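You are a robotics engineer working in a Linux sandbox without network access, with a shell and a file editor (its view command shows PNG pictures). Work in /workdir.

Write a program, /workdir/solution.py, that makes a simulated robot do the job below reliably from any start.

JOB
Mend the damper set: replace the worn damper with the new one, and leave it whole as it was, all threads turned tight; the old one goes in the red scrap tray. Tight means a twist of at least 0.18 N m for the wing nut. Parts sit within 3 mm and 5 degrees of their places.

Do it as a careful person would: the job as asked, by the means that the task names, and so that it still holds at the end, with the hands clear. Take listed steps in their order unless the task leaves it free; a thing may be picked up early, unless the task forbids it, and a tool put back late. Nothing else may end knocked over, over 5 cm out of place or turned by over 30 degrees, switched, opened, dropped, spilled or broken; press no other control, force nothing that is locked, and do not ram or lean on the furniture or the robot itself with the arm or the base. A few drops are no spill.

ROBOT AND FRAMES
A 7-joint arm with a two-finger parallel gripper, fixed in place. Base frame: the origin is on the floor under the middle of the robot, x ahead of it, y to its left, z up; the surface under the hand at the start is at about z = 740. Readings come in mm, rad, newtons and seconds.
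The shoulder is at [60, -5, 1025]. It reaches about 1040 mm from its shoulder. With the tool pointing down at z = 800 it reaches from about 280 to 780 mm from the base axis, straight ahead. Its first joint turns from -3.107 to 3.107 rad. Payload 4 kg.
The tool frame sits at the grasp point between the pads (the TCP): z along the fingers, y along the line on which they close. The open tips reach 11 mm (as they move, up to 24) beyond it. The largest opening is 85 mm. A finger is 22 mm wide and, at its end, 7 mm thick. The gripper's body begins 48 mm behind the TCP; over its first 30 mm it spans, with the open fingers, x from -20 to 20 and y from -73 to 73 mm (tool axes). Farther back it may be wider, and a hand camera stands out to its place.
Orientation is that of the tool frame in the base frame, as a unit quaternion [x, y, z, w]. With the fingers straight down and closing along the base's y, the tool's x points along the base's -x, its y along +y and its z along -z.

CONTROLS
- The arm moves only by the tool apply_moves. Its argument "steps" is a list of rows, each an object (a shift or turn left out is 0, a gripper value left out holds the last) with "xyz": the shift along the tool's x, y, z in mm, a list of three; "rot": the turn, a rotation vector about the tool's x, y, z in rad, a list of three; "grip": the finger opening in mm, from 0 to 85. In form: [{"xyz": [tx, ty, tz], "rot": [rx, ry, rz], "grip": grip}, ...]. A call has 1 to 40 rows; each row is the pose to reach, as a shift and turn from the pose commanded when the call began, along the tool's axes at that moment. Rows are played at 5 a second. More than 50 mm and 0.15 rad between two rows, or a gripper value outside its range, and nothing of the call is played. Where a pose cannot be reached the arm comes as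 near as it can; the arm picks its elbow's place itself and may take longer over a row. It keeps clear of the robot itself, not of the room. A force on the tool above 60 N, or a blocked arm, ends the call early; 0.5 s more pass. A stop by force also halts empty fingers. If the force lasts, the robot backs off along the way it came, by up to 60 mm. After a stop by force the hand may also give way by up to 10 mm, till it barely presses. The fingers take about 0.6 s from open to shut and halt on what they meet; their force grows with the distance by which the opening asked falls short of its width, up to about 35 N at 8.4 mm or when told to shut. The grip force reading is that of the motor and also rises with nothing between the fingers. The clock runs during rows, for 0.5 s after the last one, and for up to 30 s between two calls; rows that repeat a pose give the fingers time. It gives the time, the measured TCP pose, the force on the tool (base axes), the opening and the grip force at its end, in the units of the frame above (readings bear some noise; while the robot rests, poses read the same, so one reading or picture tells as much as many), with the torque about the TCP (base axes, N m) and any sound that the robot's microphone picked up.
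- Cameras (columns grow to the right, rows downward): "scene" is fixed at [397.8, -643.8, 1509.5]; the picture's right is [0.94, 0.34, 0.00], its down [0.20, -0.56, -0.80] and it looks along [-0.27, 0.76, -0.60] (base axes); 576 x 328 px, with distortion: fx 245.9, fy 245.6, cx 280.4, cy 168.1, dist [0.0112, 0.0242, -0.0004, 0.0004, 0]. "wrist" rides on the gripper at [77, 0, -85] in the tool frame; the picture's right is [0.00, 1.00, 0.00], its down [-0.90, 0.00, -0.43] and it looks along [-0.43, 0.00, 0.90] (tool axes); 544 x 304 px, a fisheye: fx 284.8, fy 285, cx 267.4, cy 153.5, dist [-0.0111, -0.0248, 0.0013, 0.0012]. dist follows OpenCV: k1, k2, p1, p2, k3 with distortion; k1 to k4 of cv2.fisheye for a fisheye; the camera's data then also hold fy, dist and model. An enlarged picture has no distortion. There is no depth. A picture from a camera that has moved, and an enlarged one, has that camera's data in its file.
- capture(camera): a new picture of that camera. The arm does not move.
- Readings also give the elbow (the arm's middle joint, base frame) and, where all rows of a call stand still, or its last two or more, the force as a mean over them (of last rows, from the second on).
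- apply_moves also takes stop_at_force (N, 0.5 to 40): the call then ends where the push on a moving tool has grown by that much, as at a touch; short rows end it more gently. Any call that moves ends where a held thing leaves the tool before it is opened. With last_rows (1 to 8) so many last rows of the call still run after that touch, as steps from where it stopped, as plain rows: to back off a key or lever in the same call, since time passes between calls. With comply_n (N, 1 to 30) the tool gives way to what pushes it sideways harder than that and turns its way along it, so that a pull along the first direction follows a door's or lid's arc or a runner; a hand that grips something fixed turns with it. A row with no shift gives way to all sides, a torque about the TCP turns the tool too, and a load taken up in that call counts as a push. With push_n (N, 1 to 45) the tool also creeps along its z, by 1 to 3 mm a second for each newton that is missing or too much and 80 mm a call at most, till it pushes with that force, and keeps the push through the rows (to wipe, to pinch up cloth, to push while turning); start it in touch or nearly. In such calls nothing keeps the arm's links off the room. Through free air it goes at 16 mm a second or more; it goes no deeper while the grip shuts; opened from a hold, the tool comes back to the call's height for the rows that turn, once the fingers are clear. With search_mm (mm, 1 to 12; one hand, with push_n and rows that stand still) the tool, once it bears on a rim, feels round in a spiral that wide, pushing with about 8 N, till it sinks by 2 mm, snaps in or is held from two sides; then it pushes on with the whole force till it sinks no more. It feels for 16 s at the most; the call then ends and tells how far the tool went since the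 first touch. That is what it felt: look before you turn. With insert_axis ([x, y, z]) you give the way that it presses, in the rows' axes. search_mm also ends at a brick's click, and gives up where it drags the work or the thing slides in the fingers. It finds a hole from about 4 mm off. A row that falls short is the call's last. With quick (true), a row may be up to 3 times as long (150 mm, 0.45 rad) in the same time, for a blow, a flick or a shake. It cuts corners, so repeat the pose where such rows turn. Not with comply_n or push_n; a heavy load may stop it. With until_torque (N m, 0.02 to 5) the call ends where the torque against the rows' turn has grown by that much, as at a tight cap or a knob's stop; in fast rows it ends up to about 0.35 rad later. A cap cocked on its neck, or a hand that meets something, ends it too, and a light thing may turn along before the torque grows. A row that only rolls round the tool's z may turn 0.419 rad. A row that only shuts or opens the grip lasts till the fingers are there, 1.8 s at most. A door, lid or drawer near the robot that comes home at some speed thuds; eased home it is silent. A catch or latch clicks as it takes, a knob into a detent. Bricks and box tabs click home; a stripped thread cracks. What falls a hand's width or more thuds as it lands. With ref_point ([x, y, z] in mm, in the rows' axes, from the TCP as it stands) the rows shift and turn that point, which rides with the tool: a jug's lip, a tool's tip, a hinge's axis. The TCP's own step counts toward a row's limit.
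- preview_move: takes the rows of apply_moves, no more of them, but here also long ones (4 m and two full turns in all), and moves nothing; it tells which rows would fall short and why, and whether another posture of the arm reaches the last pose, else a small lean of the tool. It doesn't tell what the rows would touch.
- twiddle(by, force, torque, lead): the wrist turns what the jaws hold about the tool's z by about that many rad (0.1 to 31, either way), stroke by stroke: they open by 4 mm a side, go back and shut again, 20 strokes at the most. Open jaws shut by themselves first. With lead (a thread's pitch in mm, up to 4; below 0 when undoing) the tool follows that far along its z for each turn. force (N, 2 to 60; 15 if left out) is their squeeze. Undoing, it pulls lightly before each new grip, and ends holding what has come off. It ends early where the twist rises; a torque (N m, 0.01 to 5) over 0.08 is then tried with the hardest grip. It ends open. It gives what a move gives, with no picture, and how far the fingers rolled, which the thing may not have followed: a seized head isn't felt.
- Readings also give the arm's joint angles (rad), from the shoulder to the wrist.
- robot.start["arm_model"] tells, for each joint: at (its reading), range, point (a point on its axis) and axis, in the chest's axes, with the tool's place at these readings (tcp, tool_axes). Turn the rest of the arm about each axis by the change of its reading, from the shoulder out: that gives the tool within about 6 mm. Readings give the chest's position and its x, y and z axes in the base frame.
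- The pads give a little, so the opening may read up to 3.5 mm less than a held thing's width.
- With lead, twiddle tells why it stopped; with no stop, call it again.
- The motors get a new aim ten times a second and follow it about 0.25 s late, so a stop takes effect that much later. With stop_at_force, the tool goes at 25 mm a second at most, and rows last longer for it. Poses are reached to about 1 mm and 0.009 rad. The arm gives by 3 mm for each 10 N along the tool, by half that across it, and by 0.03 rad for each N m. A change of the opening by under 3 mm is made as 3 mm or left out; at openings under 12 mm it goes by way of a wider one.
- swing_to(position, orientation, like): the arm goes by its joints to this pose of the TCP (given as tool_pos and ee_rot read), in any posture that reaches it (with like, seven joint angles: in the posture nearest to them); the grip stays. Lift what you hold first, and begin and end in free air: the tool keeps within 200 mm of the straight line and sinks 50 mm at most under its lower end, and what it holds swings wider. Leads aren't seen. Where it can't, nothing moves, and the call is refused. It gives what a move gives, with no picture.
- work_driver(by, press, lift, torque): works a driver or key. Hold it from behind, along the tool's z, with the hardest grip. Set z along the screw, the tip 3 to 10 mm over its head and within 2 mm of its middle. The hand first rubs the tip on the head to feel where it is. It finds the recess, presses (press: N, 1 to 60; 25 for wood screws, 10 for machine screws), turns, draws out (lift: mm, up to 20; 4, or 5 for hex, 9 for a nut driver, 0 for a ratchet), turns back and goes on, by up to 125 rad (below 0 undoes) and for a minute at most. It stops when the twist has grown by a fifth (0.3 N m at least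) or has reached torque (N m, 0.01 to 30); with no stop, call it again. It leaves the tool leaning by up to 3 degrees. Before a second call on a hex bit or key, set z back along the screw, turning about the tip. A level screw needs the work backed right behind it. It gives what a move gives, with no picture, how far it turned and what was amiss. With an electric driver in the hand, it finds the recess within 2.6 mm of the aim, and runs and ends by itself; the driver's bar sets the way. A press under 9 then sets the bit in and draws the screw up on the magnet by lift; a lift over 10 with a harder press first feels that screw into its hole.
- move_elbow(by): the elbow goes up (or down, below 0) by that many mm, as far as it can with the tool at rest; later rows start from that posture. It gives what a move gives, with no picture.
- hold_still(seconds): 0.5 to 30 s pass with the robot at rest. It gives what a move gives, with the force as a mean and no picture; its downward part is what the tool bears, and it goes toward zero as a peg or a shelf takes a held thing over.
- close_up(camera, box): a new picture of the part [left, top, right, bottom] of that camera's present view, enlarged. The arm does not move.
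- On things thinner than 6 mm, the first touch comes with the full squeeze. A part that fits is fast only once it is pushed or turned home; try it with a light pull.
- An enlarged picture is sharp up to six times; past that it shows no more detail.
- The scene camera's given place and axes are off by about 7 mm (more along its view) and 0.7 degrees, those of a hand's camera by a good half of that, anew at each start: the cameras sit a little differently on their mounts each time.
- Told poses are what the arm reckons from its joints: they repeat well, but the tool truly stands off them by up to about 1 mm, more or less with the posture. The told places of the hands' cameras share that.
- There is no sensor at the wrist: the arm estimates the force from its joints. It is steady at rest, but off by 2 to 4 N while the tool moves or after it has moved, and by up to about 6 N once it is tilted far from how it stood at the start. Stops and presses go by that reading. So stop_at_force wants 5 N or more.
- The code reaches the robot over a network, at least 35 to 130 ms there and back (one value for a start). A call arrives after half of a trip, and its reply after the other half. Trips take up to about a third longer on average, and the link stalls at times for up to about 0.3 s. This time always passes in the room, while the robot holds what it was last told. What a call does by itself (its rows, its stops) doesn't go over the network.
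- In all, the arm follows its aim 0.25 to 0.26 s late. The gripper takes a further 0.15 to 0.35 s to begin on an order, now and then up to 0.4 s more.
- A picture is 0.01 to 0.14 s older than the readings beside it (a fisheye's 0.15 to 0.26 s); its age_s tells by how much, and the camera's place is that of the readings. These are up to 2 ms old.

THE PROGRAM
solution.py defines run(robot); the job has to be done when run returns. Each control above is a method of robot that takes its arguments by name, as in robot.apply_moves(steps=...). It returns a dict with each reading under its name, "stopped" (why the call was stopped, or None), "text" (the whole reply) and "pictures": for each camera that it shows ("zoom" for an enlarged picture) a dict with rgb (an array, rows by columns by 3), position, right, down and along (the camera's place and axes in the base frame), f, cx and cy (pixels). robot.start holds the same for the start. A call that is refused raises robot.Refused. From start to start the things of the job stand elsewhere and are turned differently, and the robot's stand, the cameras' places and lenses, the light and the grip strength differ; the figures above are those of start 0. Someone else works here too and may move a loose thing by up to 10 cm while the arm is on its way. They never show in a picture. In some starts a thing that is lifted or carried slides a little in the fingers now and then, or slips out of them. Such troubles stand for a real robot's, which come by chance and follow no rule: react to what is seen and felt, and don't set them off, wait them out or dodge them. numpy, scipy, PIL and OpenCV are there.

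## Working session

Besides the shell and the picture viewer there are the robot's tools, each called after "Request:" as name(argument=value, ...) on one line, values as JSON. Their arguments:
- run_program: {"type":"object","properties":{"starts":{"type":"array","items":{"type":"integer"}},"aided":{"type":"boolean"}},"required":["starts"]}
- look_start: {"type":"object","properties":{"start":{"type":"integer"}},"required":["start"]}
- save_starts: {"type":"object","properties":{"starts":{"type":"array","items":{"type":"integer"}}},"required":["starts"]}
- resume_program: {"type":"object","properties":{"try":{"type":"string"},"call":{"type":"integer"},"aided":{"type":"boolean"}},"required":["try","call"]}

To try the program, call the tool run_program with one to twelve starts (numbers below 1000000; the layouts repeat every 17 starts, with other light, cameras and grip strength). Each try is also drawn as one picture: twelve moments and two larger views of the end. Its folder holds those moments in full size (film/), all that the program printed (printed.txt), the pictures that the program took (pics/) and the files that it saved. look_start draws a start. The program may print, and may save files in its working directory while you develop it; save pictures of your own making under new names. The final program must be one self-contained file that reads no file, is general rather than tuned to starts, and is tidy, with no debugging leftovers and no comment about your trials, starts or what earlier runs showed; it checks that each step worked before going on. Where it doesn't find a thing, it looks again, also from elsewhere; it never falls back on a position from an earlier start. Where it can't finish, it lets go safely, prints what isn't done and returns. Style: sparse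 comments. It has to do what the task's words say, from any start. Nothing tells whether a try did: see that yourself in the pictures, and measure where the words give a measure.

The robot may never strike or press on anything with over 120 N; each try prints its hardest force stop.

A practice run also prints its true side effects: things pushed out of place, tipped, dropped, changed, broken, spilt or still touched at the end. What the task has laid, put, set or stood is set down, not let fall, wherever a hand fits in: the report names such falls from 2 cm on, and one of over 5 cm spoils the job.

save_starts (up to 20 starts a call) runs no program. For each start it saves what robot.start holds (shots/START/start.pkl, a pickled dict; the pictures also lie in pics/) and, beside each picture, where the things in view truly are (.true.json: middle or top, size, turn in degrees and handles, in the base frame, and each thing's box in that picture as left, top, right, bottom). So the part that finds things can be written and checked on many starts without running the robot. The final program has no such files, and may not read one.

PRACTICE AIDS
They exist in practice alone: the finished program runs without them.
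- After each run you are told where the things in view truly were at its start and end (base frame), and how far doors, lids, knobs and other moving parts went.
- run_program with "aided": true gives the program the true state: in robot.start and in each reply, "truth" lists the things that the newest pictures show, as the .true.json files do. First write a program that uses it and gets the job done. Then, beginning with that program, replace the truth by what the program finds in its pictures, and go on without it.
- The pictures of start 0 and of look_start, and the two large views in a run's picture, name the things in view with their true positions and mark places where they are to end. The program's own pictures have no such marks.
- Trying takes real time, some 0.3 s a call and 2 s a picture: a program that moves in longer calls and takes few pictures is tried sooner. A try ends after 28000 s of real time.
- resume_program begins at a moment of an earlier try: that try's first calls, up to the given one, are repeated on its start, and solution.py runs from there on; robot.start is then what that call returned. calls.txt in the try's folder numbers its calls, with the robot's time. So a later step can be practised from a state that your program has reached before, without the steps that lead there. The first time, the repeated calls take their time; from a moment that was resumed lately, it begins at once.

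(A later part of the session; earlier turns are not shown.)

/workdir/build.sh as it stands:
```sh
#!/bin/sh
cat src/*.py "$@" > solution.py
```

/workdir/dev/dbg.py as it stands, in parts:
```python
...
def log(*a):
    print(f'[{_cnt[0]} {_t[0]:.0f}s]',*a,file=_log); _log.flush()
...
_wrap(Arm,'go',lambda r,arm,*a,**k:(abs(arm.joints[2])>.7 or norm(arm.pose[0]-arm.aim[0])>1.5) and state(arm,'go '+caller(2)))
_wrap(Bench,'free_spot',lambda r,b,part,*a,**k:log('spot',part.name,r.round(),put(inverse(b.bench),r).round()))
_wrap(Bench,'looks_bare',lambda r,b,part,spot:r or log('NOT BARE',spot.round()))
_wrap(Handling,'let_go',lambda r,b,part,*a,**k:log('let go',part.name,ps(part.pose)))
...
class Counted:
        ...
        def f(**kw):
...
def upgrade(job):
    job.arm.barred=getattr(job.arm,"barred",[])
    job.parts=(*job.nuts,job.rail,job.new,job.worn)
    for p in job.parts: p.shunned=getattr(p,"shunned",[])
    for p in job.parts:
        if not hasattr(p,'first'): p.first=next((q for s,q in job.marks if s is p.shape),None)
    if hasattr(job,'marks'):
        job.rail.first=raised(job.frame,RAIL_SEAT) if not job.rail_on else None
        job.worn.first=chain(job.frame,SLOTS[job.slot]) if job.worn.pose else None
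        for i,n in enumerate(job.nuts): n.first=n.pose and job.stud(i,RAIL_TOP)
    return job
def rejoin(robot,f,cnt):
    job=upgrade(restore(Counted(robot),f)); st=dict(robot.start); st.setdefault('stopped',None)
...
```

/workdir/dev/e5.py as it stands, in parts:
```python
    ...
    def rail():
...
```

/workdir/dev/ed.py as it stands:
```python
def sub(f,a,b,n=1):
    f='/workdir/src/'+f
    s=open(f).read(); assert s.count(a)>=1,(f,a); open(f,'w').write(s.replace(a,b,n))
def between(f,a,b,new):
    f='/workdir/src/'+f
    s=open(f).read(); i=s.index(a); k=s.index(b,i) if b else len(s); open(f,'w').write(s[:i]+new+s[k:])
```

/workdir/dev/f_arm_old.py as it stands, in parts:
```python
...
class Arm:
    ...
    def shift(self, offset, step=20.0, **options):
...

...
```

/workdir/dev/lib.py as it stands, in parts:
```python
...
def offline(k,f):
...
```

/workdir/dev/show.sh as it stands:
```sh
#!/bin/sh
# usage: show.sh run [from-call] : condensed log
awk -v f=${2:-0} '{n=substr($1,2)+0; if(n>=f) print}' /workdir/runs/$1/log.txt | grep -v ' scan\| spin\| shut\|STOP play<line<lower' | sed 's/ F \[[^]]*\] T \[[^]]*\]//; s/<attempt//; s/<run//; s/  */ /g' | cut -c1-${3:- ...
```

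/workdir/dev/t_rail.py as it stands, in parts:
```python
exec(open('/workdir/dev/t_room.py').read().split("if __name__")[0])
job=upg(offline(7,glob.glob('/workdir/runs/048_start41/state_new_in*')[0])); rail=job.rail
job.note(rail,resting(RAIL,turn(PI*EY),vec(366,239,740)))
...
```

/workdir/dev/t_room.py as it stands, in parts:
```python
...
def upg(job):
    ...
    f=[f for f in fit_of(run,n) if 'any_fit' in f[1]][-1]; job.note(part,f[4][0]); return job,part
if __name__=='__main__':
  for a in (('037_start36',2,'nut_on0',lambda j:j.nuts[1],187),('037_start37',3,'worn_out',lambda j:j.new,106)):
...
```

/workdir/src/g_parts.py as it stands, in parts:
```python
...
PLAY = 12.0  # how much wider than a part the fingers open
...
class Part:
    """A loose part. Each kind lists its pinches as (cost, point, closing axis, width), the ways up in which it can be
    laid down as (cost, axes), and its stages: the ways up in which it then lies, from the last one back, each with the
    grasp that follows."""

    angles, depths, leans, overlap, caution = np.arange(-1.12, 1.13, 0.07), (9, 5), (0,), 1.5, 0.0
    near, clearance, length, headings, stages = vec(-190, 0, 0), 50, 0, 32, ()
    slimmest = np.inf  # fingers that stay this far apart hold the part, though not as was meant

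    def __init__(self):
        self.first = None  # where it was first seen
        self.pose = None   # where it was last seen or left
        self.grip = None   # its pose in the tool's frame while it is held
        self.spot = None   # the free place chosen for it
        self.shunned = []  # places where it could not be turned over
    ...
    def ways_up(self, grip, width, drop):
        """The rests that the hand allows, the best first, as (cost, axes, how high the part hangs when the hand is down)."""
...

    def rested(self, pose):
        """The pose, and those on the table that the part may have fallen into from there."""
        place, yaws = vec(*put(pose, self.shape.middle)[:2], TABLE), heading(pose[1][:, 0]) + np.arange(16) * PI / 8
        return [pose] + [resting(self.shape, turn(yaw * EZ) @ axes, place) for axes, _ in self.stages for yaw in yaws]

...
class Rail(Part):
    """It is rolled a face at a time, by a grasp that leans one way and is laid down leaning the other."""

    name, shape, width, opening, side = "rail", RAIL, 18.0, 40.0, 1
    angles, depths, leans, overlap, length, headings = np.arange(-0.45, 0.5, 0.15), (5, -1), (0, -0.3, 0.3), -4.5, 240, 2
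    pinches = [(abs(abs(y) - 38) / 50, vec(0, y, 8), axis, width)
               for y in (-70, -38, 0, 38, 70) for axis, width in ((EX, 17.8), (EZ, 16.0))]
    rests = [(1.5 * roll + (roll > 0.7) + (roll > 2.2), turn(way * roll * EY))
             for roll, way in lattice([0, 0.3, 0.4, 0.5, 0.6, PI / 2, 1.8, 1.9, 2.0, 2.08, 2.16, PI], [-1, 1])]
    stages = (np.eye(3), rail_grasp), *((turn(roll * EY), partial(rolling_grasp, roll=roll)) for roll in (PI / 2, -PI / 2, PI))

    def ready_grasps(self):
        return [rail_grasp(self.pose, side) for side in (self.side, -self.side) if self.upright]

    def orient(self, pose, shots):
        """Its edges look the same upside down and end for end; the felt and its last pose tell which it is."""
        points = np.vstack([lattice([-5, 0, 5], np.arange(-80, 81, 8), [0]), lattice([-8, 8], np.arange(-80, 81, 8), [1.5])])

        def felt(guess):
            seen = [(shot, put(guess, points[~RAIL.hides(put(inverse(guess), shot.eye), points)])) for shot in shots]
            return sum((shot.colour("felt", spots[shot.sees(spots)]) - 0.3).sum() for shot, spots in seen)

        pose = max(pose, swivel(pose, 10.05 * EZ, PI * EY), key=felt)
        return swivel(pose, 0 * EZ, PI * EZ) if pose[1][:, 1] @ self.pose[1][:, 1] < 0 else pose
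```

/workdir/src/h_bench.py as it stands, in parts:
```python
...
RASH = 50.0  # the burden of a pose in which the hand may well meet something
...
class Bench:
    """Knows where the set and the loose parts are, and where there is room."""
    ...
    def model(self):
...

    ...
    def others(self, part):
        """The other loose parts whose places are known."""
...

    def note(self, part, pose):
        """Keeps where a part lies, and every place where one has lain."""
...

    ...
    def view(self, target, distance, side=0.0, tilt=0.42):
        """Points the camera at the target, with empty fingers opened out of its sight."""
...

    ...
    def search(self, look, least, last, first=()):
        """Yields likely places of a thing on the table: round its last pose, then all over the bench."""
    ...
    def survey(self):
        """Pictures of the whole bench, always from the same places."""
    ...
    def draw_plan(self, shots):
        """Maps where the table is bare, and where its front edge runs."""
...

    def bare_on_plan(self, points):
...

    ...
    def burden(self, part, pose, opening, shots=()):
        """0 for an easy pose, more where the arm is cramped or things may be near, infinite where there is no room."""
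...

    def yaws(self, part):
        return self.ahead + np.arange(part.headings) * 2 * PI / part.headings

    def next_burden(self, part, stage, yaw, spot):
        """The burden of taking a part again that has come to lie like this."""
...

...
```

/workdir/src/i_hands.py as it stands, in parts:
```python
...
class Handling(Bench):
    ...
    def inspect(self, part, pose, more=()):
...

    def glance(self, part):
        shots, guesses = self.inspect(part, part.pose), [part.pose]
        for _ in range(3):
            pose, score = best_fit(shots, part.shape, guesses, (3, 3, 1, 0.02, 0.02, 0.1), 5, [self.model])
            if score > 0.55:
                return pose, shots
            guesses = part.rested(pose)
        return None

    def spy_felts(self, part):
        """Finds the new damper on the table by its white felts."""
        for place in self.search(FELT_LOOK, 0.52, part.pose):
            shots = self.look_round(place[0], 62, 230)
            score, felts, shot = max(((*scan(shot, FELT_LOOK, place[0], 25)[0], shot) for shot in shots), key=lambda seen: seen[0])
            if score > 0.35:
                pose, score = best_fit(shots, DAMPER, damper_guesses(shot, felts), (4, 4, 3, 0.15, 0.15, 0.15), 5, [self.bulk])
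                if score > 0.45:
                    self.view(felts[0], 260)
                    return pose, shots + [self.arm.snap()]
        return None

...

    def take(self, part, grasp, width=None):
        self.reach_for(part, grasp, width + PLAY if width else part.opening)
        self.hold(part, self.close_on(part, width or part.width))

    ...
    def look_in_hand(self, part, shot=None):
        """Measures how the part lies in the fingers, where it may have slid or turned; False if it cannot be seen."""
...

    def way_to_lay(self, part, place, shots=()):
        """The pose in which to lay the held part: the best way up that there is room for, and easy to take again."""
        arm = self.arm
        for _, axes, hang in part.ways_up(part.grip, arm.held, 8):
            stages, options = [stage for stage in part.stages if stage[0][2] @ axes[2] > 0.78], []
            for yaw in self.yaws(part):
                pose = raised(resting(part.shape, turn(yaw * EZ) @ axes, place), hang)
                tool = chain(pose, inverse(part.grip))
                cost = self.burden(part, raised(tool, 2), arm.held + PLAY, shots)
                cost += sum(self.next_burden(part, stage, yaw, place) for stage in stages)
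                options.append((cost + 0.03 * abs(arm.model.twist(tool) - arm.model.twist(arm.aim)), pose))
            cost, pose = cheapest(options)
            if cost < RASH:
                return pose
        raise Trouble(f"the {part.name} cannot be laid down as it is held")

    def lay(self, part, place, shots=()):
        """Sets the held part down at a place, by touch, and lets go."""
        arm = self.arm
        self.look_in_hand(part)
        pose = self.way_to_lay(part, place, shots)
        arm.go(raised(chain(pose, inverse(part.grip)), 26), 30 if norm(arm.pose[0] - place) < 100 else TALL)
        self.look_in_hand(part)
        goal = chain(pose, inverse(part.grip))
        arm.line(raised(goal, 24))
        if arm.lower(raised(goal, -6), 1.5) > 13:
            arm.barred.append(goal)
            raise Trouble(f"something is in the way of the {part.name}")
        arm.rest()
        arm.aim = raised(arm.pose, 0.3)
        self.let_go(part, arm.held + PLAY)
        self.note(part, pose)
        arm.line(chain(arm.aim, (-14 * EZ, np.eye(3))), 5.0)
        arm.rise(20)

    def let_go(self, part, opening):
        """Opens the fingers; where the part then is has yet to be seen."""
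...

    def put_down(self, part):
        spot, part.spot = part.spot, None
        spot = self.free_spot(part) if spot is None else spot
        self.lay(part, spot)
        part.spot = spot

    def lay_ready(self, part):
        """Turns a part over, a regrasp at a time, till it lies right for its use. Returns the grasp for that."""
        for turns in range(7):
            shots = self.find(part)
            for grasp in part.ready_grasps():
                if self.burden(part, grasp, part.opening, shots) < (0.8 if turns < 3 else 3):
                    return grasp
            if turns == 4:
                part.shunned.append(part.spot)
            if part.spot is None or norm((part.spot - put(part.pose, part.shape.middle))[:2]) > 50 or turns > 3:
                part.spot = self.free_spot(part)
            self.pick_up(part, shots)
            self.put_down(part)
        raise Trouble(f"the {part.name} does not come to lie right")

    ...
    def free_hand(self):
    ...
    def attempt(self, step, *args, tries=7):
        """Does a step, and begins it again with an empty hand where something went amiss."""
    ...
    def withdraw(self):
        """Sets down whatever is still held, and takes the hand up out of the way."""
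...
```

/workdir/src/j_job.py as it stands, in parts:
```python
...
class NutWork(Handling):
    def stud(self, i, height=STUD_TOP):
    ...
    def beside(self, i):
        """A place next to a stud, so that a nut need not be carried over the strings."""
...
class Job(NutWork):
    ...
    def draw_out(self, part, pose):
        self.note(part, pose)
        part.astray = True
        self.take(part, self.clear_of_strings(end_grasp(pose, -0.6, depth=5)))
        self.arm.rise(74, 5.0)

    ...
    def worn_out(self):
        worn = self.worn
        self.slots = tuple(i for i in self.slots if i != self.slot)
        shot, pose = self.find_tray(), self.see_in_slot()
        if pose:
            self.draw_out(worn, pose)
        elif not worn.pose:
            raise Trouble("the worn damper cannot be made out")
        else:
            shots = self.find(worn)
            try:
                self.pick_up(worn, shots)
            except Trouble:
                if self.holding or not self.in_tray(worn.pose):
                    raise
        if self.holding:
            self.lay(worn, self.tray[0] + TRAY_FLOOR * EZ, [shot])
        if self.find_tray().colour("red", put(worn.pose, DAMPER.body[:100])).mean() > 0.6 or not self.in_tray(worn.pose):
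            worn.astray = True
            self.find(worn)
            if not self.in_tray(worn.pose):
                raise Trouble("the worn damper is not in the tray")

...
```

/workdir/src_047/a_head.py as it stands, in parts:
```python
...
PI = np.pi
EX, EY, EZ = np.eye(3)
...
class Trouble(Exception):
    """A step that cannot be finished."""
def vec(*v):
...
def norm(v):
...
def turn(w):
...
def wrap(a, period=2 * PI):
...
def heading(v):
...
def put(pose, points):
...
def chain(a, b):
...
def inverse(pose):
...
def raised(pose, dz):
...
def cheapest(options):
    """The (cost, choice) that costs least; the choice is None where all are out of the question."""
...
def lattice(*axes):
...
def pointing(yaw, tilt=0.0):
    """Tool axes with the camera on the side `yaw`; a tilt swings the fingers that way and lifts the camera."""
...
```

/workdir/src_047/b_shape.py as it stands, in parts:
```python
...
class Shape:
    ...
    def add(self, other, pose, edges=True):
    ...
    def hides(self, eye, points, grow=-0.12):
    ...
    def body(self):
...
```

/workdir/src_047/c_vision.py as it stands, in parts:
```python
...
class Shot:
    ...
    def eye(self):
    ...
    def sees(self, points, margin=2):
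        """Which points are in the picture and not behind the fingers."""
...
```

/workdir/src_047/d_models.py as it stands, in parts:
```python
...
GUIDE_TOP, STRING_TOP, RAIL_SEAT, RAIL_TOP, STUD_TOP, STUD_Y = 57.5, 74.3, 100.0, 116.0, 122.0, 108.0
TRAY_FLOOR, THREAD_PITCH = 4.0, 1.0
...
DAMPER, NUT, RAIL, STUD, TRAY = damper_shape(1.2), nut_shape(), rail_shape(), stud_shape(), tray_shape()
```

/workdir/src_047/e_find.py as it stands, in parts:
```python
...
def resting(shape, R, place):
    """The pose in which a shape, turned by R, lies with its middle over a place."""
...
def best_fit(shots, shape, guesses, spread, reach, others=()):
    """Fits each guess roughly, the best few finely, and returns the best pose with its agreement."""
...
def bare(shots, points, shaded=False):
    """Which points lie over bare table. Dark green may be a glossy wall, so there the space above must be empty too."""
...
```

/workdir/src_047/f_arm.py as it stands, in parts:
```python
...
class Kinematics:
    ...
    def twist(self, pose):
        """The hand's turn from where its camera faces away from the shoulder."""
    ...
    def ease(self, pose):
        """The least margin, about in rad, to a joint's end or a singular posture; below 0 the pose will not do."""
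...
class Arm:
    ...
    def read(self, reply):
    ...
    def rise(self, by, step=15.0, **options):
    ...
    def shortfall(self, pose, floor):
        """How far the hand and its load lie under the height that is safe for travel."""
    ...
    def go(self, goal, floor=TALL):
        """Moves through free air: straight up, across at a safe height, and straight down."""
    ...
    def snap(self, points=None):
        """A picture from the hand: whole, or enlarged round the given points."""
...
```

View /workdir/pics/a.png

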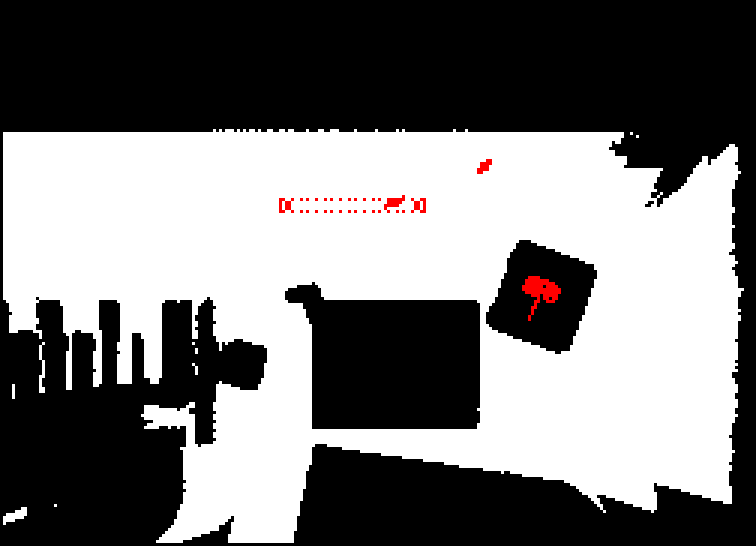

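```bash
cd /workdir && cat > /tmp/p.py <<'EOF'
exec(open('/workdir/dev/ed.py').read())
between('i_hands.py','    def glance(','    def spy_felts','''    def glance(self, part):
        shots = self.inspect(part, part.pose)
        pose, score = best_fit(shots, part.shape, [part.pose], (3, 3, 1, 0.02, 0.02, 0.1), 5, [self.model])
        return (pose, shots) if score > 0.55 else None

''')
sub('i_hands.py','''    def take(self, part, grasp, width=None):
''','''    def take(self, part, grasp, width=None):
        part.astray = True
''')
sub('j_job.py','''        self.note(part, pose)
        part.astray = True
        self.take(''','''        self.note(part, pose)
        self.take(''')
sub('g_parts.py','''near, clearance, length, headings, stages = vec(-190, 0, 0), 50, 0, 32, ()''','''near, clearance, length, courses, headings, stages = vec(-190, 0, 0), 50, 0, (0,), 32, ()''')
sub('g_parts.py','''    stages = (np.eye(3), rail_grasp), *((turn(roll * EY), partial(rolling_grasp, roll=roll)) for roll in (PI / 2, -PI / 2, PI))
''','''    courses = 0, 0.5, -0.5, 1, -1, PI / 2
    stages = (np.eye(3), rail_grasp), *((turn(lies * EY), partial(rolling_grasp, roll=roll))
                                        for lies, roll in ((PI / 2, PI / 2), (-PI / 2, -PI / 2), (PI, PI), (0.55, PI / 2)))
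''')
between('h_bench.py','    def yaws(',None,'''    def next_burden(self, part, stage, spot):
        """The burden of taking a part again that has come to lie like this."""
        axes, grasp = stage
        return min(self.burden(part, raised(grasp(resting(part.shape, spot[1] @ axes, spot[0])), 2), part.opening), 3)

    def spot_burden(self, part, spot):
        stages = part.stages[:1] if part.upright else part.stages
        burdens = [np.array([self.next_burden(part, stage, way) for way in part.ways_round(spot)]) for stage in stages]
        return sum((row + 0.15 * np.roll(row, len(row) // 2)).min() + 0.3 * row.mean() for row in burdens)

    def free_spot(self, part):
        """The pose of a bare place in front of the set, at an easy reach. A part needs more room to be turned over."""
        xs, ys = np.arange(-430, -40, 10), np.arange(-600, 510, 10)
        local = lattice(xs, ys, [0])
        cells = put(self.bench, local)
        radius = norm((cells - self.arm.model.shoulder)[:, :2])
        awkward = norm(local - part.near) / 4 + abs(radius - radius.clip(420, 590)) + 1e3 * (abs(local[:, 1] + 90) > 420)
        awkward += sum(20 * (60 - norm(cells - place)).clip(0) for place in part.shunned)
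        clearance, courses = (part.clearance, (0,)) if part.upright else (90, part.courses)
        taken = np.vstack([self.reserved] + [put(pose, shape.body[:100]) for shape, pose in self.others(part)])
        untaken = norm(cells[:, None, :2] - taken[:, :2]).min(1, initial=99) > 10
        for _ in range(4):
            free = np.uint8(self.bare_on_plan(cells) & untaken).reshape(len(xs), -1)
            room, options = 10 * cv2.distanceTransform(np.pad(free, 1), cv2.DIST_L2, 5)[1:-1, 1:-1], []
            for R in (turn(course * EZ) for course in courses):
                along = np.outer(np.linspace(-0.05, 0.05, 13) * part.length, R[:2, 1])
                ends, middle = (np.min([ndimage.shift(room, k * step, order=0) for step in along], 0).ravel() for k in (1, 0.4))
                cost = awkward + 5 * (part.clearance - ends).clip(0) + 5 * (clearance - middle).clip(0, clearance - part.clearance)
                shortlist = [i for i in np.argsort(cost) if not (local[i] % 30).any() and ends[i] > 15][:30 // len(courses)]
                spots = [(cost[i], (cells[i], R @ self.bench[1])) for i in shortlist]
                options += [(price + 200 * self.spot_burden(part, spot), spot) for price, spot in spots]
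            _, spot = cheapest(options)
            if spot and self.looks_bare(part, spot):
                return spot
            self.draw_plan(self.survey())
            untaken &= not spot or norm(cells - spot[0]) > 20
        raise Trouble(f"there is no free place for the {part.name}")

    def looks_bare(self, part, spot):
        """Whether nothing but the part itself shows round a spot."""
        self.view(spot[0], 330)
        shot, half = self.arm.snap(), 40 + part.length / 2
        patch = put(spot, lattice(np.arange(-40, 41, 8), np.arange(-half, half + 1, 8), [0]))
        patch = patch[self.bare_on_plan(patch) | (put(inverse(self.bench), patch)[:, 0] > self.front)]
        back = inverse(chain(self.arm.pose, part.grip) if part.grip else part.pose)
        patch = patch[~part.shape.hides(put(back, shot.eye), put(back, patch), 3 if part.grip else 12) & shot.sees(patch)]
        return bare([shot], patch, self.bare_on_plan(patch)).sum() >= 0.97 * len(patch)


''')
sub('g_parts.py','''    def rested(self, pose):''','''    def ways_round(self, spot):
        return [(spot[0], turn(2 * PI * k / self.headings * EZ) @ spot[1]) for k in range(self.headings)]

    def rested(self, pose):''')
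between('i_hands.py','    def way_to_lay(','        arm.go(raised(chain(pose, inverse(part.grip)), 26)','''    def way_to_lay(self, part, spot, shots=()):
        """The pose in which to lay the held part: the best way up that there is room for, and easy to take again."""
        arm = self.arm
        for _, axes, hang in part.ways_up(part.grip, arm.held, 8):
            stages, options = [stage for stage in part.stages if stage[0][2] @ axes[2] > 0.78][:1], []
            for place, R in part.ways_round(spot):
                pose = raised(resting(part.shape, R @ axes, place), hang)
                tool = chain(pose, inverse(part.grip))
                cost = self.burden(part, raised(tool, 2), arm.held + PLAY, shots)
                cost += sum(self.next_burden(part, stage, (place, R)) for stage in stages)
                options.append((cost + 0.03 * abs(arm.model.twist(tool) - arm.model.twist(arm.aim)), pose))
            cost, pose = cheapest(options)
            if cost < RASH:
                return pose
        raise Trouble(f"the {part.name} cannot be laid down as it is held")

    def lay(self, part, spot, shots=()):
        """Sets the held part down on a spot, by touch, and lets go."""
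        arm = self.arm
        self.look_in_hand(part)
        pose = self.way_to_lay(part, spot, shots)
''')
sub('i_hands.py','norm(arm.pose[0] - place) < 100','norm(arm.pose[0] - spot[0]) < 100')
sub('i_hands.py','''        spot = self.free_spot(part) if spot is None else spot
''','''        spot = spot or self.free_spot(part)
''')
sub('i_hands.py','part.shunned.append(part.spot)','part.shunned.append(part.spot[0])')
sub('i_hands.py','if part.spot is None or norm((part.spot - put(','if not part.spot or norm((part.spot[0] - put(')
sub('j_job.py','self.lay(worn, self.tray[0] + TRAY_FLOOR * EZ, [shot])','self.lay(worn, raised(self.tray, TRAY_FLOOR), [shot])')
s=open('/workdir/dev/dbg.py').read()
s=s.replace("log('spot',part.name,r.round(),put(inverse(b.bench),r).round())","log('spot',part.name,r[0].round(),put(inverse(b.bench),r[0]).round(),round(wrap(heading(r[1][:,0])-b.ahead),1))").replace("spot.round()))","spot[0].round()))")
s=s.replace('''    for p in job.parts: p.shunned=''','''    for p in job.parts: p.spot=(p.spot,job.bench[1]) if isinstance(p.spot,np.ndarray) else p.spot
    for p in job.parts: p.shunned=''')
open('/workdir/dev/dbg.py','w').write(s)
EOF
python3 /tmp/p.py; grep -n 'yaws\|\.spot' src/*.py | cut -c1-150
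cat > dev/t_spot.py <<'EOF'
exec(open('/workdir/dev/t_room.py').read().split("if __name__")[0])
Bench.looks_bare=lambda *a:True
for d in sorted(glob.glob('/workdir/runs/03[0-3]_start*')+glob.glob('/workdir/runs/048_start*')):
    k=int(d.split('start')[1]); f=glob.glob(d+'/state_new_in*')
    if not f: continue
    job=upg(offline(k%17,f[0])); rail=job.rail; job.arm.barred=[]
    t=time.time(); up=job.free_spot(rail); was=rail.pose[0]
    rail.pose=resting(RAIL,turn(PI*EY),was); s=job.free_spot(rail)
    print(d[-11:],put(inverse(job.bench),was)[:2].round(),put(inverse(job.bench),up[0])[:2].round(),'|',put(inverse(job.bench),s[0])[:2].round(),round(wrap(heading(s[1][:,0])-job.ahead),1),' '.join(''.join(str(int(job.next_burden(rail,st,w)+.6)) for w in rail.ways_round(s)) for st in rail.stages),round(time.time()-t,1))
EOF
python3 dev/t_spot.py
```

```text
src/e_find.py:27:    yaws = np.linspace(0, PI, int(1.5 * size / cell), endpoint=False)
src/e_find.py:29:    for yaw in yaws:
src/g_parts.py:55:        self.spot = None   # the free place chosen for it
src/g_parts.py:104:        place, yaws = vec(*put(pose, self.shape.middle)[:2], TABLE), heading(pose[1][:, 0]) + np.arange(16) * PI / 8
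src/g_parts.py:105:        return [pose] + [resting(self.shape, turn(yaw * EZ) @ axes, place) for axes, _ in self.stages for yaw in yaws]
src/h_bench.py:94:                if self.spot_set(hint):
src/h_bench.py:222:                options += [(price + 200 * self.spot_burden(part, spot), spot) for price, spot in spots]
src/i_hands.py:210:        spot, part.spot = part.spot, None
src/i_hands.py:213:        part.spot = spot
src/i_hands.py:223:                part.shunned.append(part.spot[0])
src/i_hands.py:224:            if not part.spot or norm((part.spot[0] - put(part.pose, part.shape.middle))[:2]) > 50 or turns > 3:
src/i_hands.py:225:                part.spot = self.free_spot(part)
src/i_hands.py:232:        part.spot = None
src/j_job.py:60:            nut.spot = self.free_spot(nut)
src/j_job.py:172:            rail.spot = self.free_spot(rail)
030_start17 [-330.  180.] [-240.  150.] | [-240.  150.] -1.0 01 00 01 00 00 1.0
030_start19 [-210. -330.] [-210.   60.] | [-240.  -30.] -1.0 01 00 00 00 00 0.8
031_start21 [-240.  120.] [-240.  120.] | [-270.  240.] -0.5 00 01 00 01 00 0.8
031_start26 [-330.  210.] [-240. -420.] | [-240. -450.] 1.0 10 10 00 10 00 0.8
031_start27 [-180. -360.] [-210.   30.] | [-240.   60.] -0.5 00 01 10 01 00 0.8
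031_start31 [-180. -360.] [-240.   90.] | [-240.  -30.] -1.0 01 00 10 00 00 0.8
031_start33 [-210.  150.] [-270.   90.] | [-300.   90.] 0.0 00 01 10 01 00 0.8
033_start18 [-180. -330.] [-180.   60.] | [-240.   60.] -0.5 00 01 10 01 00 0.8
033_start20 [-180.   30.] [-210.   30.] | [-240.  -30.] -1.0 01 00 00 00 00 0.8
033_start22 [-180.  -30.] [-180. -300.] | [-210. -330.] 0.5 00 01 10 01 00 0.8
033_start23 [-180. -390.] [-210.    0.] | [-240.    0.] -0.5 00 01 10 01 00 0.8
033_start24 [-240. -120.] [-300.   60.] | [-270.  -60.] -0.5 01 00 10 00 10 0.8
033_start25 [-180. -360.] [-210.   30.] | [-240.   60.] -0.5 00 01 10 01 10 0.9
033_start28 [-180. -420.] [-240.   60.] | [-270.    0.] -0.5 01 00 10 00 00 0.9
033_start29 [-180. -360.] [-240.   90.] | [-240.  -30.] -1.0 01 00 10 00 00 0.9
033_start30 [-330.  150.] [-330.  150.] | [-240.  -30.] -1.0 01 00 00 00 00 0.9
033_start32 [-240. -120.] [-240.  -30.] | [-270.  -30.] -0.5 01 00 00 00 00 0.9
048_start40 [-180.  180.] [-270.   60.] | [-240.  120.] -1.0 01 00 01 00 00 1.0
048_start41 [-180. -120.] [-180.    0.] | [-210. -240.] 1.6 10 01 00 01 00 0.8
048_start42 [-240. -360.] [-180.   -0.] | [-240.   30.] -0.5 00 01 10 01 10 0.8
048_start43 [-270.  270.] [-270.  240.] | [-240.   60.] -1.0 13 10 10 10 00 0.8
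048_start44 [-180.  -30.] [-180.    0.] | [-240.  -30.] -1.0 01 00 00 00 00 0.8
048_start45 [-180.  -60.] [-330.  150.] | [-210. -450.] 0.5 00 01 10 01 00 0.9
048_start46 [-180.  -30.] [-180.  -30.] | [-240.  -30.] -1.0 01 00 10 00 00 0.9
048_start47 [-330.  180.] [-180.  -30.] | [-210. -240.] 1.6 10 00 00 00 00 0.8
```

```bash
cd /workdir && cat > dev/e12.py <<'EOF'


import glob, random
CASES=[('048_start41',706,1169.1,568)]
for d in glob.glob('/workdir/runs/048_start4[02-7]'):
    c=int(glob.glob(d+'/state_new_in*')[0].split('_')[-1].split('.')[0])
    CASES.append((d.split('/')[-1],c,float(open(d+'/calls.txt').read().split('\n')[c-1].split()[1]),c))
def run(robot):
    R,cnt,_,c=min(CASES,key=lambda x:abs(x[2]-robot.start['t']))
    job=rejoin(robot,f'/workdir/runs/{R}/state_new_in_{c}.pickle',cnt); arm=job.arm; LIMIT[0]=9000
    part=job.rail; part.astray=c!=cnt; rnd=random.Random(time.time())
    for k in range(5):
        c0=_cnt[0]
        try: job.attempt(job.fetch,part,tries=7)
        except Trouble as e: print('FAILED',k,e); break
        print(k,_cnt[0]-c0,end=' | '); log('LOOP',k,_cnt[0]-c0)
        if k==4: break
        for _ in range(200):
            p=put(job.bench,vec(rnd.uniform(-230,-170),rnd.uniform(-200,100),rnd.uniform(90,120)))
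            yaw=job.ahead+PI/2+rnd.uniform(-.4,.4)
            g=(p,turn(rnd.choice([-1,1])*rnd.uniform(.85,1.1)*turn(yaw*EZ)[:,0])@pointing(yaw))
            if arm.model.ease(g)>.2 and arm.shortfall(g,10)<0 and all(norm(q[0][:2]-p[:2])>70 for s,q in job.others(part)): break
        try:
            arm.go(g); job.let_go(part,arm.held+20); arm.rise(30)
        except Trouble: job.free_hand()
    with suppress(Trouble): job.attempt(job.rail_back)
    job.withdraw()
EOF
./build.sh dev/dbg.py dev/e12.py; ls runs/048*/state_new_in*; cat > dev/rs.sh <<'EOF'
#!/bin/sh
/workdir/dev/show.sh $1 ${2:-0} 200 | grep 'LOOP\|TROUBLE\|found\|hold take\|way \|SHOVE\|spot [a-z]* \|LOCATED.*None\|BARE' | grep -v 'TROUBLE attempt' | sed 's/take<[a-z_<]*//; s/ [0-9]*s\]/]/' | cut -c1-110
EOF
chmod +x dev/rs.sh
```

```text
runs/048_start40/state_new_in_564.pickle
runs/048_start41/state_new_in_568.pickle
runs/048_start42/state_new_in_544.pickle
runs/048_start43/state_new_in_560.pickle
runs/048_start44/state_new_in_568.pickle
runs/048_start45/state_new_in_543.pickle
runs/048_start46/state_new_in_546.pickle
runs/048_start47/state_new_in_605.pickle
```

Request:
resume_program(try="048_start41", call=706, aided=true)

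```text
start 41: the program ran to its end; ended at 2906 s after 884 calls; force stops 0; side effects: dm rail on the floor; picture: runs/050_start41/film.png
truly, at the start (base frame, mm): damper middle [630.0, 382.0, 802.0], turned -90.0 degrees; damper middle [630.0, 353.0, 802.0], turned -90.0 degrees; damper middle [630.0, 324.0, 802.0], turned -90.0 degrees; new damper middle [531.0, 163.0, 751.0], turned 16.0 degrees; damper middle [630.0, 266.0, 802.0], turned -90.0 degrees; damper middle [630.0, 237.0, 802.0], turned -90.0 degrees; damper rail middle [630.0, 310.0, 848.0], turned -90.0 degrees; wing nut middle [630.0, 418.0, 865.0], turned -90.0 degrees; wing nut middle [630.0, 202.0, 865.0], turned -90.0 degrees; worn damper middle [630.0, 295.0, 802.0], turned -90.0 degrees; red scrap tray top [517.0, 552.0, 744.0], turned 70.0 degrees
truly, at the end (base frame, mm): damper middle [630.0, 382.0, 802.0], turned -90.0 degrees; damper middle [630.0, 353.0, 802.0], turned -90.0 degrees; damper middle [630.0, 324.0, 802.0], turned -90.0 degrees; new damper middle [630.0, 295.0, 802.0], turned -90.0 degrees; damper middle [630.0, 266.0, 802.0], turned -90.0 degrees; damper middle [630.0, 237.0, 802.0], turned -90.0 degrees; wing nut middle [299.0, 458.0, 749.0], turned 135.0 degrees; wing nut middle [360.0, 309.0, 749.0], turned -68.0 degrees; worn damper middle [520.0, 548.0, 755.0], turned -19.0 degrees; red scrap tray top [519.0, 552.0, 744.0], turned 70.0 degrees; damper stand middle [631.0, 62.0, 766.0], turned -105.0 degrees; bass key block middle [612.0, -57.0, 784.0], turned -90.0 degrees; key slip middle [640.0, 1.0, 757.0], turned 0.0 degrees
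0 231 | FAILED 1 the rail is nowhere to be seen
```

```bash
cd /workdir; dev/rs.sh 050_start41 706 | head -90
```

```text
[746] found rail [366.4 239.2 756.3] up[ 0.03 0. -1. ] hd160
[749] spot rail [422. 69. 740.] [-210. -240. 0.] 1.6
[760] hold  rail 18.4 tool z [-0.3 0.11 -0.95]
[763] way rail [421.7 62.1 758.8] up[-0.83 0. -0.56] hd-90 tool z [ 0.04 0.69 -0.72]
[837] found rail [421.4 57.1 749.5] up[-1. -0. 0.] hd39
[849] hold  rail 17.3 tool z [-0. -0.29 -0.96]
[852] way rail [421.6 73.9 744.5] up[-0.56 0. 0.83] hd-90 tool z [ 0.01 -0.68 -0.73]
[925] found rail [428. 75.7 740.6] up[0.01 0. 1. ] hd-89
[936] hold  rail 18.0 tool z [ 0. 0. -1.]
[937] LOOP 0 231
[939] TROUBLE check_hold<play<go a part slipped out of the fingers
[977] LOCATED rail None
[984] TROUBLE find<lay_ready<fetch the rail is nowhere to be seen
[1020] LOCATED rail None
[1027] TROUBLE find<lay_ready<fetch the rail is nowhere to be seen
[1061] LOCATED rail None
[1068] TROUBLE find<lay_ready<fetch the rail is nowhere to be seen
[1106] LOCATED rail None
[1114] TROUBLE find<lay_ready<fetch the rail is nowhere to be seen
[1150] LOCATED rail None
[1157] TROUBLE find<lay_ready<fetch the rail is nowhere to be seen
[1191] LOCATED rail None
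[1197] TROUBLE find<lay_ready<fetch the rail is nowhere to be seen
[1235] LOCATED rail None
[1243] TROUBLE find<lay_ready<fetch the rail is nowhere to be seen
[1287] LOCATED rail None
[1294] TROUBLE find<lay_ready<fetch<rail_back the rail is nowhere to be seen
[1336] LOCATED rail None
[1343] TROUBLE find<lay_ready<fetch<rail_back the rail is nowhere to be seen
[1386] LOCATED rail None
[1395] TROUBLE find<lay_ready<fetch<rail_back the rail is nowhere to be seen
[1435] LOCATED rail None
[1442] TROUBLE find<lay_ready<fetch<rail_back the rail is nowhere to be seen
[1484] LOCATED rail None
[1492] TROUBLE find<lay_ready<fetch<rail_back the rail is nowhere to be seen
[1530] LOCATED rail None
[1538] TROUBLE find<lay_ready<fetch<rail_back the rail is nowhere to be seen
[1582] LOCATED rail None
[1589] TROUBLE find<lay_ready<fetch<rail_back the rail is nowhere to be seen
```

```bash
cd /workdir && grep '^\[93[5-9]\|^\[94[0-3]' runs/050_start41/log.txt | cut -c1-260; sed -n 936,942p runs/050_start41/calls.txt; ls runs/050_start41/film | head -20
```

```text
[935 1569s] shut p [466.1  77.3 767. ] err [0.1  0.21 0.25] [ 0.23 -0.23  0.17] F [-0.3  1.1  0.8] T [-0.26  0.09  0.17] g 18.0 q [ 0.14  0.68 -0.06  1.97  0.07  0.49 -0.23] 
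[936 1570s] hold take<fetch<attempt rail 18.0 tool z [ 0.  0. -1.]
[937 1571s] LOOP 0 231
[939 1578s] STOP play<go<run stopped in row 22: the held thing left the tool; the commanded pose is now the measured one
[939 1578s] TROUBLE check_hold<play<go<run a part slipped out of the fingers
[940 1580s] let go rail [360.2  64.8 890.9] up[-0.86  0.    0.51] hd14
[940 1580s] STEP fetch ['rail']
936 1570.1 s hold_still
937 1571.3 s apply_moves
938 1573.2 s apply_moves
939 1578.3 s apply_moves
940 1579.5 s apply_moves
941 1580.3 s apply_moves
942 1582.0 s apply_moves
00_1169s.png
01_1296s.png
02_1376s.png
03_1532s.png
04_1613s.png
05_1789s.png
06_1884s.png
07_2119s.png
08_2231s.png
09_2495s.png
10_2627s.png
11_2906s.png
```

```bash
cd /workdir && cat > dev/t_spot2.py <<'EOF'
exec(open('/workdir/dev/t_room.py').read().split("if __name__")[0])
Bench.looks_bare=lambda *a:True
seen=set()
for d in sorted(glob.glob('/workdir/runs/03[0-3]_start*')):
    k=int(d.split('start')[1]); f=glob.glob(d+'/state_ready_damper*')
    if not f or k%17 in seen: continue
    seen.add(k%17)
    job=upg(offline(k%17,f[0])); job.arm.barred=[]; out=[]
    L=lambda p:put(inverse(job.bench),p)[:2].round().astype(int)
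    s=job.free_spot(job.new); out.append(f'{L(s[0])}{job.spot_burden(job.new,s):.1f}|')
    for i,n in enumerate(job.nuts):
        n.near=put(inverse(job.bench), job.beside(i)[0]) * EY - 190 * EX; n.pose=job.stud(i,RAIL_TOP)
        s=job.free_spot(n); out.append(f'{L(s[0])}{job.spot_burden(n,s):.1f}'); job.note(n,s)
    job.rail.pose=raised(job.frame,100); s=job.free_spot(job.rail); out.append(f'{L(s[0])}{job.spot_burden(job.rail,s):.1f}')
    print(k%17,job.front,L(job.new.pose[0]),*out)
EOF
python3 dev/t_spot2.py; cat > /tmp/p.py <<'EOF'
exec(open('/workdir/dev/ed.py').read())
sub('h_bench.py','''        awkward += sum(20''','''        awkward += 3 * (self.front + 140 - local[:, 0]).clip(0)  # what falls near the edge ends on the floor
        awkward += sum(20''')
EOF
python3 /tmp/p.py; echo; python3 dev/t_spot2.py
```

```text
0 -380.0 [-237  212] [-240   30]1.9| [ -90 -210]0.1 [-180   60]0.1 [-330  180]0.1
2 -380.0 [-209   90] [-210 -330]1.2| [-180 -150]0.1 [-210  270]0.1 [-180 -330]0.0
4 -380.0 [-238 -271] [-210  120]1.2| [-180 -150]0.1 [-180  150]0.1 [-270  180]0.1
9 -380.0 [-299 -512] [-300  240]2.1| [-180 -360]0.2 [-270  270]0.1 [-180    0]0.7
10 -380.0 [-209   94] [-210 -360]1.2| [-180 -150]0.1 [-330  210]0.1 [-180 -330]0.0
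14 -380.0 [-274  153] [-210   30]1.6| [-150 -150]0.1 [-180  120]0.1 [-180 -330]0.0
16 -380.0 [-300   88] [-210   30]1.7| [-180  -30]0.1 [-180  150]0.1 [-240  300]0.3
1 -380.0 [-303  153] [-210 -360]1.6| [-150 -150]0.3 [-240  240]0.1 [-180 -330]0.1
3 -380.0 [-267  119] [-210   30]1.3| [-180 -150]0.1 [-180  210]0.1 [-180   30]0.0
5 -385.0 [-243 -421] [-300  210]1.5| [-120 -180]0.1 [-270  210]0.1 [-180  -30]0.3
6 -380.0 [-267   87] [-210    0]1.4| [-150 -150]0.1 [-180  180]0.1 [-180 -390]0.0
7 -380.0 [-298   87] [-210  -30]1.3| [-180 -120]0.1 [-210  120]0.1 [-180 -420]0.2
8 -380.0 [-208   91] [-210 -330]1.2| [-180 -150]0.1 [-330  210]0.1 [-180 -330]0.0
11 -380.0 [-298  117] [-210   30]1.3| [-180  -60]0.1 [-180  150]0.1 [-180 -420]0.0
12 -380.0 [-272  153] [-210   60]1.4| [-150 -150]0.1 [-180  150]0.1 [-180 -330]0.0
13 -380.0 [-208 -331] [-210    0]1.5| [-180 -150]0.1 [-240  120]0.1 [-330  150]0.1
15 -380.0 [-296   85] [-210  -30]1.3| [-180 -120]0.1 [-210  150]0.1 [-180 -420]0.2

0 -380.0 [-237  212] [-240   30]1.9| [ -90 -210]0.1 [-180   60]0.1 [-180 -420]0.2
2 -380.0 [-209   90] [-210 -330]1.2| [-180 -150]0.1 [-210  270]0.1 [-180 -330]0.0
4 -380.0 [-238 -271] [-210  120]1.2| [-180 -150]0.1 [-180  150]0.1 [-240  300]0.0
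9 -380.0 [-299 -512] [-210 -300]2.1| [-180 -360]0.2 [-240  330]0.3 [-180    0]0.7
10 -380.0 [-209   94] [-210 -360]1.2| [-180 -150]0.1 [-180  -30]0.1 [-180 -330]0.0
14 -380.0 [-274  153] [-210   30]1.6| [-150 -150]0.1 [-180  120]0.1 [-180 -330]0.0
16 -380.0 [-300   88] [-210   30]1.7| [-180  -30]0.1 [-180  150]0.1 [-240  210]0.0
1 -380.0 [-303  153] [-210 -360]1.6| [-150 -150]0.3 [-240  240]0.1 [-180 -330]0.1
3 -380.0 [-267  119] [-210   30]1.3| [-180 -150]0.1 [-180  210]0.1 [-180   30]0.0
5 -385.0 [-243 -421] [-180 -180]1.9| [-120 -180]0.1 [-180   90]0.1 [-240  330]0.0
6 -380.0 [-267   87] [-210    0]1.4| [-150 -150]0.1 [-180  180]0.1 [-180 -390]0.0
7 -380.0 [-298   87] [-210  -30]1.3| [-180 -120]0.1 [-210  120]0.1 [-180 -420]0.2
8 -380.0 [-208   91] [-210 -330]1.2| [-180 -150]0.1 [-180  -30]0.1 [-180 -330]0.0
11 -380.0 [-298  117] [-210   30]1.3| [-180  -60]0.1 [-180  150]0.1 [-180 -420]0.0
12 -380.0 [-272  153] [-210   60]1.4| [-150 -150]0.1 [-180  150]0.1 [-180 -330]0.0
13 -380.0 [-208 -331] [-210    0]1.5| [-180 -150]0.1 [-240  120]0.1 [-180    0]0.0
15 -380.0 [-296   85] [-210  -30]1.3| [-180 -120]0.1 [-210  150]0.1 [-180 -420]0.2
```

```bash
cd /workdir && ./build.sh dev/dbg.py dev/e12.py
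```

```text
(no output)
```

Request:
resume_program(try="048_start43", call=560, aided=true)

```text
start 43: the program ran to its end; ended at 1371 s after 344 calls; force stops 0; side effects: none; picture: runs/051_start43/film.png
truly, at the start (base frame, mm): damper middle [580.0, 182.0, 802.0], turned -90.0 degrees; damper middle [580.0, 153.0, 802.0], turned -90.0 degrees; damper middle [580.0, 124.0, 802.0], turned -90.0 degrees; new damper middle [642.0, -96.0, 751.0], turned -109.0 degrees; damper middle [580.0, 66.0, 802.0], turned -90.0 degrees; damper middle [580.0, 37.0, 802.0], turned -90.0 degrees; damper rail middle [580.0, 110.0, 848.0], turned -90.0 degrees; wing nut middle [580.0, 218.0, 865.0], turned -90.0 degrees; wing nut middle [580.0, 2.0, 865.0], turned -90.0 degrees; worn damper middle [580.0, 95.0, 802.0], turned -90.0 degrees; red scrap tray top [461.0, 351.0, 744.0], turned 95.0 degrees
truly, at the end (base frame, mm): damper middle [580.0, 182.0, 802.0], turned -90.0 degrees; damper middle [580.0, 153.0, 802.0], turned -90.0 degrees; damper middle [580.0, 124.0, 802.0], turned -90.0 degrees; new damper middle [580.0, 94.0, 802.0], turned -90.0 degrees; damper middle [580.0, 66.0, 802.0], turned -90.0 degrees; damper middle [580.0, 37.0, 802.0], turned -90.0 degrees; damper rail middle [581.0, 110.0, 848.0], turned -90.0 degrees; wing nut middle [251.0, 381.0, 749.0], turned 170.0 degrees; wing nut middle [370.0, -308.0, 749.0], turned 68.0 degrees; worn damper middle [467.0, 344.0, 755.0], turned -45.0 degrees; red scrap tray top [462.0, 350.0, 744.0], turned 95.0 degrees; damper stand middle [502.0, -118.0, 766.0], turned -80.0 degrees; leaflet middle [869.0, 86.0, 873.0], turned -93.0 degrees; key slip middle [590.0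, -199.0, 757.0], turned 0.0 degrees; scrap tray middle [462.0, 350.0, 752.0], turned -85.0 degrees; bass key block middle [562.0, -257.0, 784.0], turned -90.0 degrees
0 20 | 1 22 | 2 22 | 3 20 | 4 78 |
```

Request:
resume_program(try="048_start46", call=546, aided=true)

```text
start 46: the program ran to its end; ended at 2515 s after 872 calls; force stops 0; side effects: dm rail on the floor; picture: runs/052_start46/film.png
truly, at the start (base frame, mm): damper middle [644.0, -247.0, 802.0], turned -135.0 degrees; damper middle [624.0, -267.0, 802.0], turned -135.0 degrees; damper middle [603.0, -288.0, 802.0], turned -135.0 degrees; new damper middle [415.0, -394.0, 751.0], turned 15.0 degrees; damper middle [562.0, -329.0, 802.0], turned -135.0 degrees; damper middle [542.0, -349.0, 802.0], turned -135.0 degrees; damper rail middle [594.0, -297.0, 848.0], turned -135.0 degrees; wing nut middle [670.0, -221.0, 865.0], turned -135.0 degrees; wing nut middle [518.0, -373.0, 865.0], turned -135.0 degrees; worn damper middle [583.0, -308.0, 802.0], turned -135.0 degrees; red scrap tray top [789.0, -82.0, 744.0], turned 22.0 degrees
truly, at the end (base frame, mm): damper middle [644.0, -247.0, 802.0], turned -135.0 degrees; damper middle [624.0, -267.0, 802.0], turned -135.0 degrees; damper middle [603.0, -288.0, 802.0], turned -135.0 degrees; new damper middle [583.0, -308.0, 802.0], turned -135.0 degrees; damper middle [562.0, -329.0, 802.0], turned -135.0 degrees; damper middle [542.0, -349.0, 802.0], turned -135.0 degrees; wing nut middle [593.0, -42.0, 749.0], turned 78.0 degrees; wing nut middle [318.0, -362.0, 749.0], turned 33.0 degrees; worn damper middle [798.0, -84.0, 755.0], turned -67.0 degrees; red scrap tray top [790.0, -83.0, 744.0], turned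 22.0 degrees; bass key block middle [322.0, -544.0, 784.0], turned -135.0 degrees
0 19 | FAILED 1 the rail is nowhere to be seen
```

```bash
cd /workdir; dev/rs.sh 051_start43 | grep -v ' hold ' | head -60; echo; dev/rs.sh 052_start46 | grep -v ' hold ' | head -60
```

```text
[567] found rail [309.9 381.6 740.7] up[0. 0. 1.] hd-1
[580] LOOP 0 20
[584] REFUSED swing_to it found no way there; nothing moved
[584] TROUBLE swing<go the arm finds no way
[587] spot rail [341. 350. 740.] [-240. 240. 0.] 0.0
[589] way rail [341. 350.3 740. ] up[0. 0. 1.] hd-0 tool z [-0. -0.01 -1. ]
[612] found rail [340.2 350.3 741. ] up[-0. 0. 1.] hd-0
[625] LOOP 1 22
[629] REFUSED swing_to it found no way there; nothing moved
[629] TROUBLE swing<go the arm finds no way
[632] spot rail [341. 350. 740.] [-240. 240. 0.] 0.0
[634] way rail [341. 350.3 740. ] up[0. 0. 1.] hd-0 tool z [ 0.01 -0.08 -1. ]
[656] found rail [340.8 350.3 740.9] up[0. 0. 1.] hd-0
[669] LOOP 2 22
[675] REFUSED swing_to it found no way there; nothing moved
[675] REFUSED swing_to it found no way there; nothing moved
[675] TROUBLE swing<go the arm finds no way
[678] spot rail [341. 350. 740.] [-240. 240. 0.] 0.0
[680] way rail [341. 350.3 740. ] up[0. 0. 1.] hd-0 tool z [-0. -0.02 -1. ]
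[702] found rail [341. 350.6 740.7] up[0. 0. 1.] hd-0
[714] LOOP 3 20
[726] TROUBLE go the way down is barred
[731] spot rail [341. 350. 740.] [-240. 240. 0.] 0.0
[733] way rail [341. 350.3 740. ] up[0. 0. 1.] hd-0 tool z [-0. -0.01 -1. ]
[755] found rail [340.8 350. 740.7] up[-0. 0. 1.] hd0
[766] TROUBLE check_hold<play<line<rise a part slipped out of the fingers
[813] found rail [341.1 351.2 740.5] up[0.01 0. 1. ] hd1
[825] LOOP 4 78
[829] spot rail [341. 350. 740.] [-240. 240. 0.] 0.0
[831] way rail [341. 350.3 740. ] up[0. 0. 1.] hd-0 tool z [-0.02 -0.02 -1. ]
[852] found rail [339.9 350.4 740.7] up[0. 0. 1.] hd0

[553] found rail [ 445.9 -192. 740.5] up[ 0. -0. 1.] hd-44
[565] LOOP 0 19
[616] found rail [ 426.1 -158.2 750.7] up[ 0.99 -0. -0.11] hd154
[619] NOT BARE [ 402. -149. 740.]
[647] spot rail [ 127. -426. 740.] [-240. -420. 0.] 0.5
[660] way rail [ 117.7 -423.2 748.9] up[1. 0. 0.] hd164 tool z [ 0.12 0.42 -0.9 ]
[682] found rail [ 117.8 -423.8 749.3] up[ 1. -0. 0.01] hd169
[696] way rail [ 121.9 -424.5 747. ] up[0.56 0. 0.83] hd164 tool z [ 0.65 -0.17 -0.74]
[698] TROUBLE check_hold<play<line<swing a part slipped out of the fingers
[733] LOCATED rail None
[741] TROUBLE find<lay_ready<fetch the rail is nowhere to be seen
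[779] LOCATED rail None
[789] TROUBLE find<lay_ready<fetch the rail is nowhere to be seen
[858] LOCATED rail None
[866] TROUBLE find<lay_ready<fetch the rail is nowhere to be seen
[901] LOCATED rail None
[910] TROUBLE find<lay_ready<fetch the rail is nowhere to be seen
[947] LOCATED rail None
[954] TROUBLE find<lay_ready<fetch the rail is nowhere to be seen
[985] LOCATED rail None
[993] TROUBLE find<lay_ready<fetch the rail is nowhere to be seen
[1036] LOCATED rail None
[1045] TROUBLE find<lay_ready<fetch<rail_back the rail is nowhere to be seen
[1106] LOCATED rail None
[1112] TROUBLE find<lay_ready<fetch<rail_back the rail is nowhere to be seen
[1177] LOCATED rail None
[1184] TROUBLE find<lay_ready<fetch<rail_back the rail is nowhere to be seen
[1257] LOCATED rail None
[1264] TROUBLE find<lay_ready<fetch<rail_back the rail is nowhere to be seen
[1308] LOCATED rail None
[1316] TROUBLE find<lay_ready<fetch<rail_back the rail is nowhere to be seen
[1360] LOCATED rail None
[1369] TROUBLE find<lay_ready<fetch<rail_back the rail is nowhere to be seen
[1410] LOCATED rail None
[1417] TROUBLE find<lay_ready<fetch<rail_back the rail is nowhere to be seen
```

```bash
cd /workdir && grep '^\[69[0-9]' runs/052_start46/log.txt | cut -c1-230 | grep -v ' fit '; cat > dev/slips.py <<'EOF'
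import glob,re,numpy as np
num=lambda s:np.array([float(x) for x in s.split()])
for f in sorted(glob.glob('/workdir/runs/0[2-9]*/log.txt')):
    L=open(f).read().split('\n')
    for i,l in enumerate(L):
        if 'TROUBLE check_hold' in l and 'DROP' not in L[i-1]:
            g=next((x for x in L[i:i+6] if 'let go' in x),None)
            if not g: continue
            m=re.search(r'let go (.*?) \[(.*?)\] up\[(.*?)\]',g); name=m[1]; p=num(m[2])
            fo=next((x for x in L[i:] if 'found '+name in x or 'TROUBLE check_hold' in x and x is not l),'')
            q=re.search(r'found .*? \[(.*?)\]',fo)
            print(f.split('/')[3],l.split()[0][1:],name[:9],l.split()[3][11:34],'h',round(p[2]-740),'moved',(num(q[1])-p)[:2].round() if q else None)
EOF
python3 dev/slips.py
```

```text
[692 1092s] shut p [ 143.6 -391.3  774. ] err [ 0.01 -0.1   0.72] [-0.04 -0.05 -0.02] F [ 0.8  0.1 -1.4] T [ 0.03  0.3  -0.07] g 17.1 q [-1.35  0.75 -0.24  1.84  0.54  0.83  2.03] 
[693 1093s] hold take<pick_up<lay_ready rail 17.1 tool z [-0.28  0.08 -0.96]
[696 1095s] way rail [ 121.9 -424.5  747. ] up[0.56 0.   0.83] hd164 tool z [ 0.65 -0.17 -0.74]
[698 1099s] STOP play<line<swing stopped in row 5: the held thing left the tool; the commanded pose is now the measured one
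[698 1099s] TROUBLE check_hold<play<line<swing a part slipped out of the fingers
[698 1099s] TROUBLE attempt<run a part slipped out of the fingers
[699 1100s] let go rail [ 119.6 -424.6  952.6] up[ 1.    0.02 -0.06] hd4Traceback (most recent call last):
  File "/workdir/dev/slips.py", line 9, in <module>
    m=re.search(r'let go (.*?) \[(.*?)\] up\[(.*?)\]',g); name=m[1]; p=num(m[2])
                                                               ~^^^
TypeError: 'NoneType' object is not subscriptable
```

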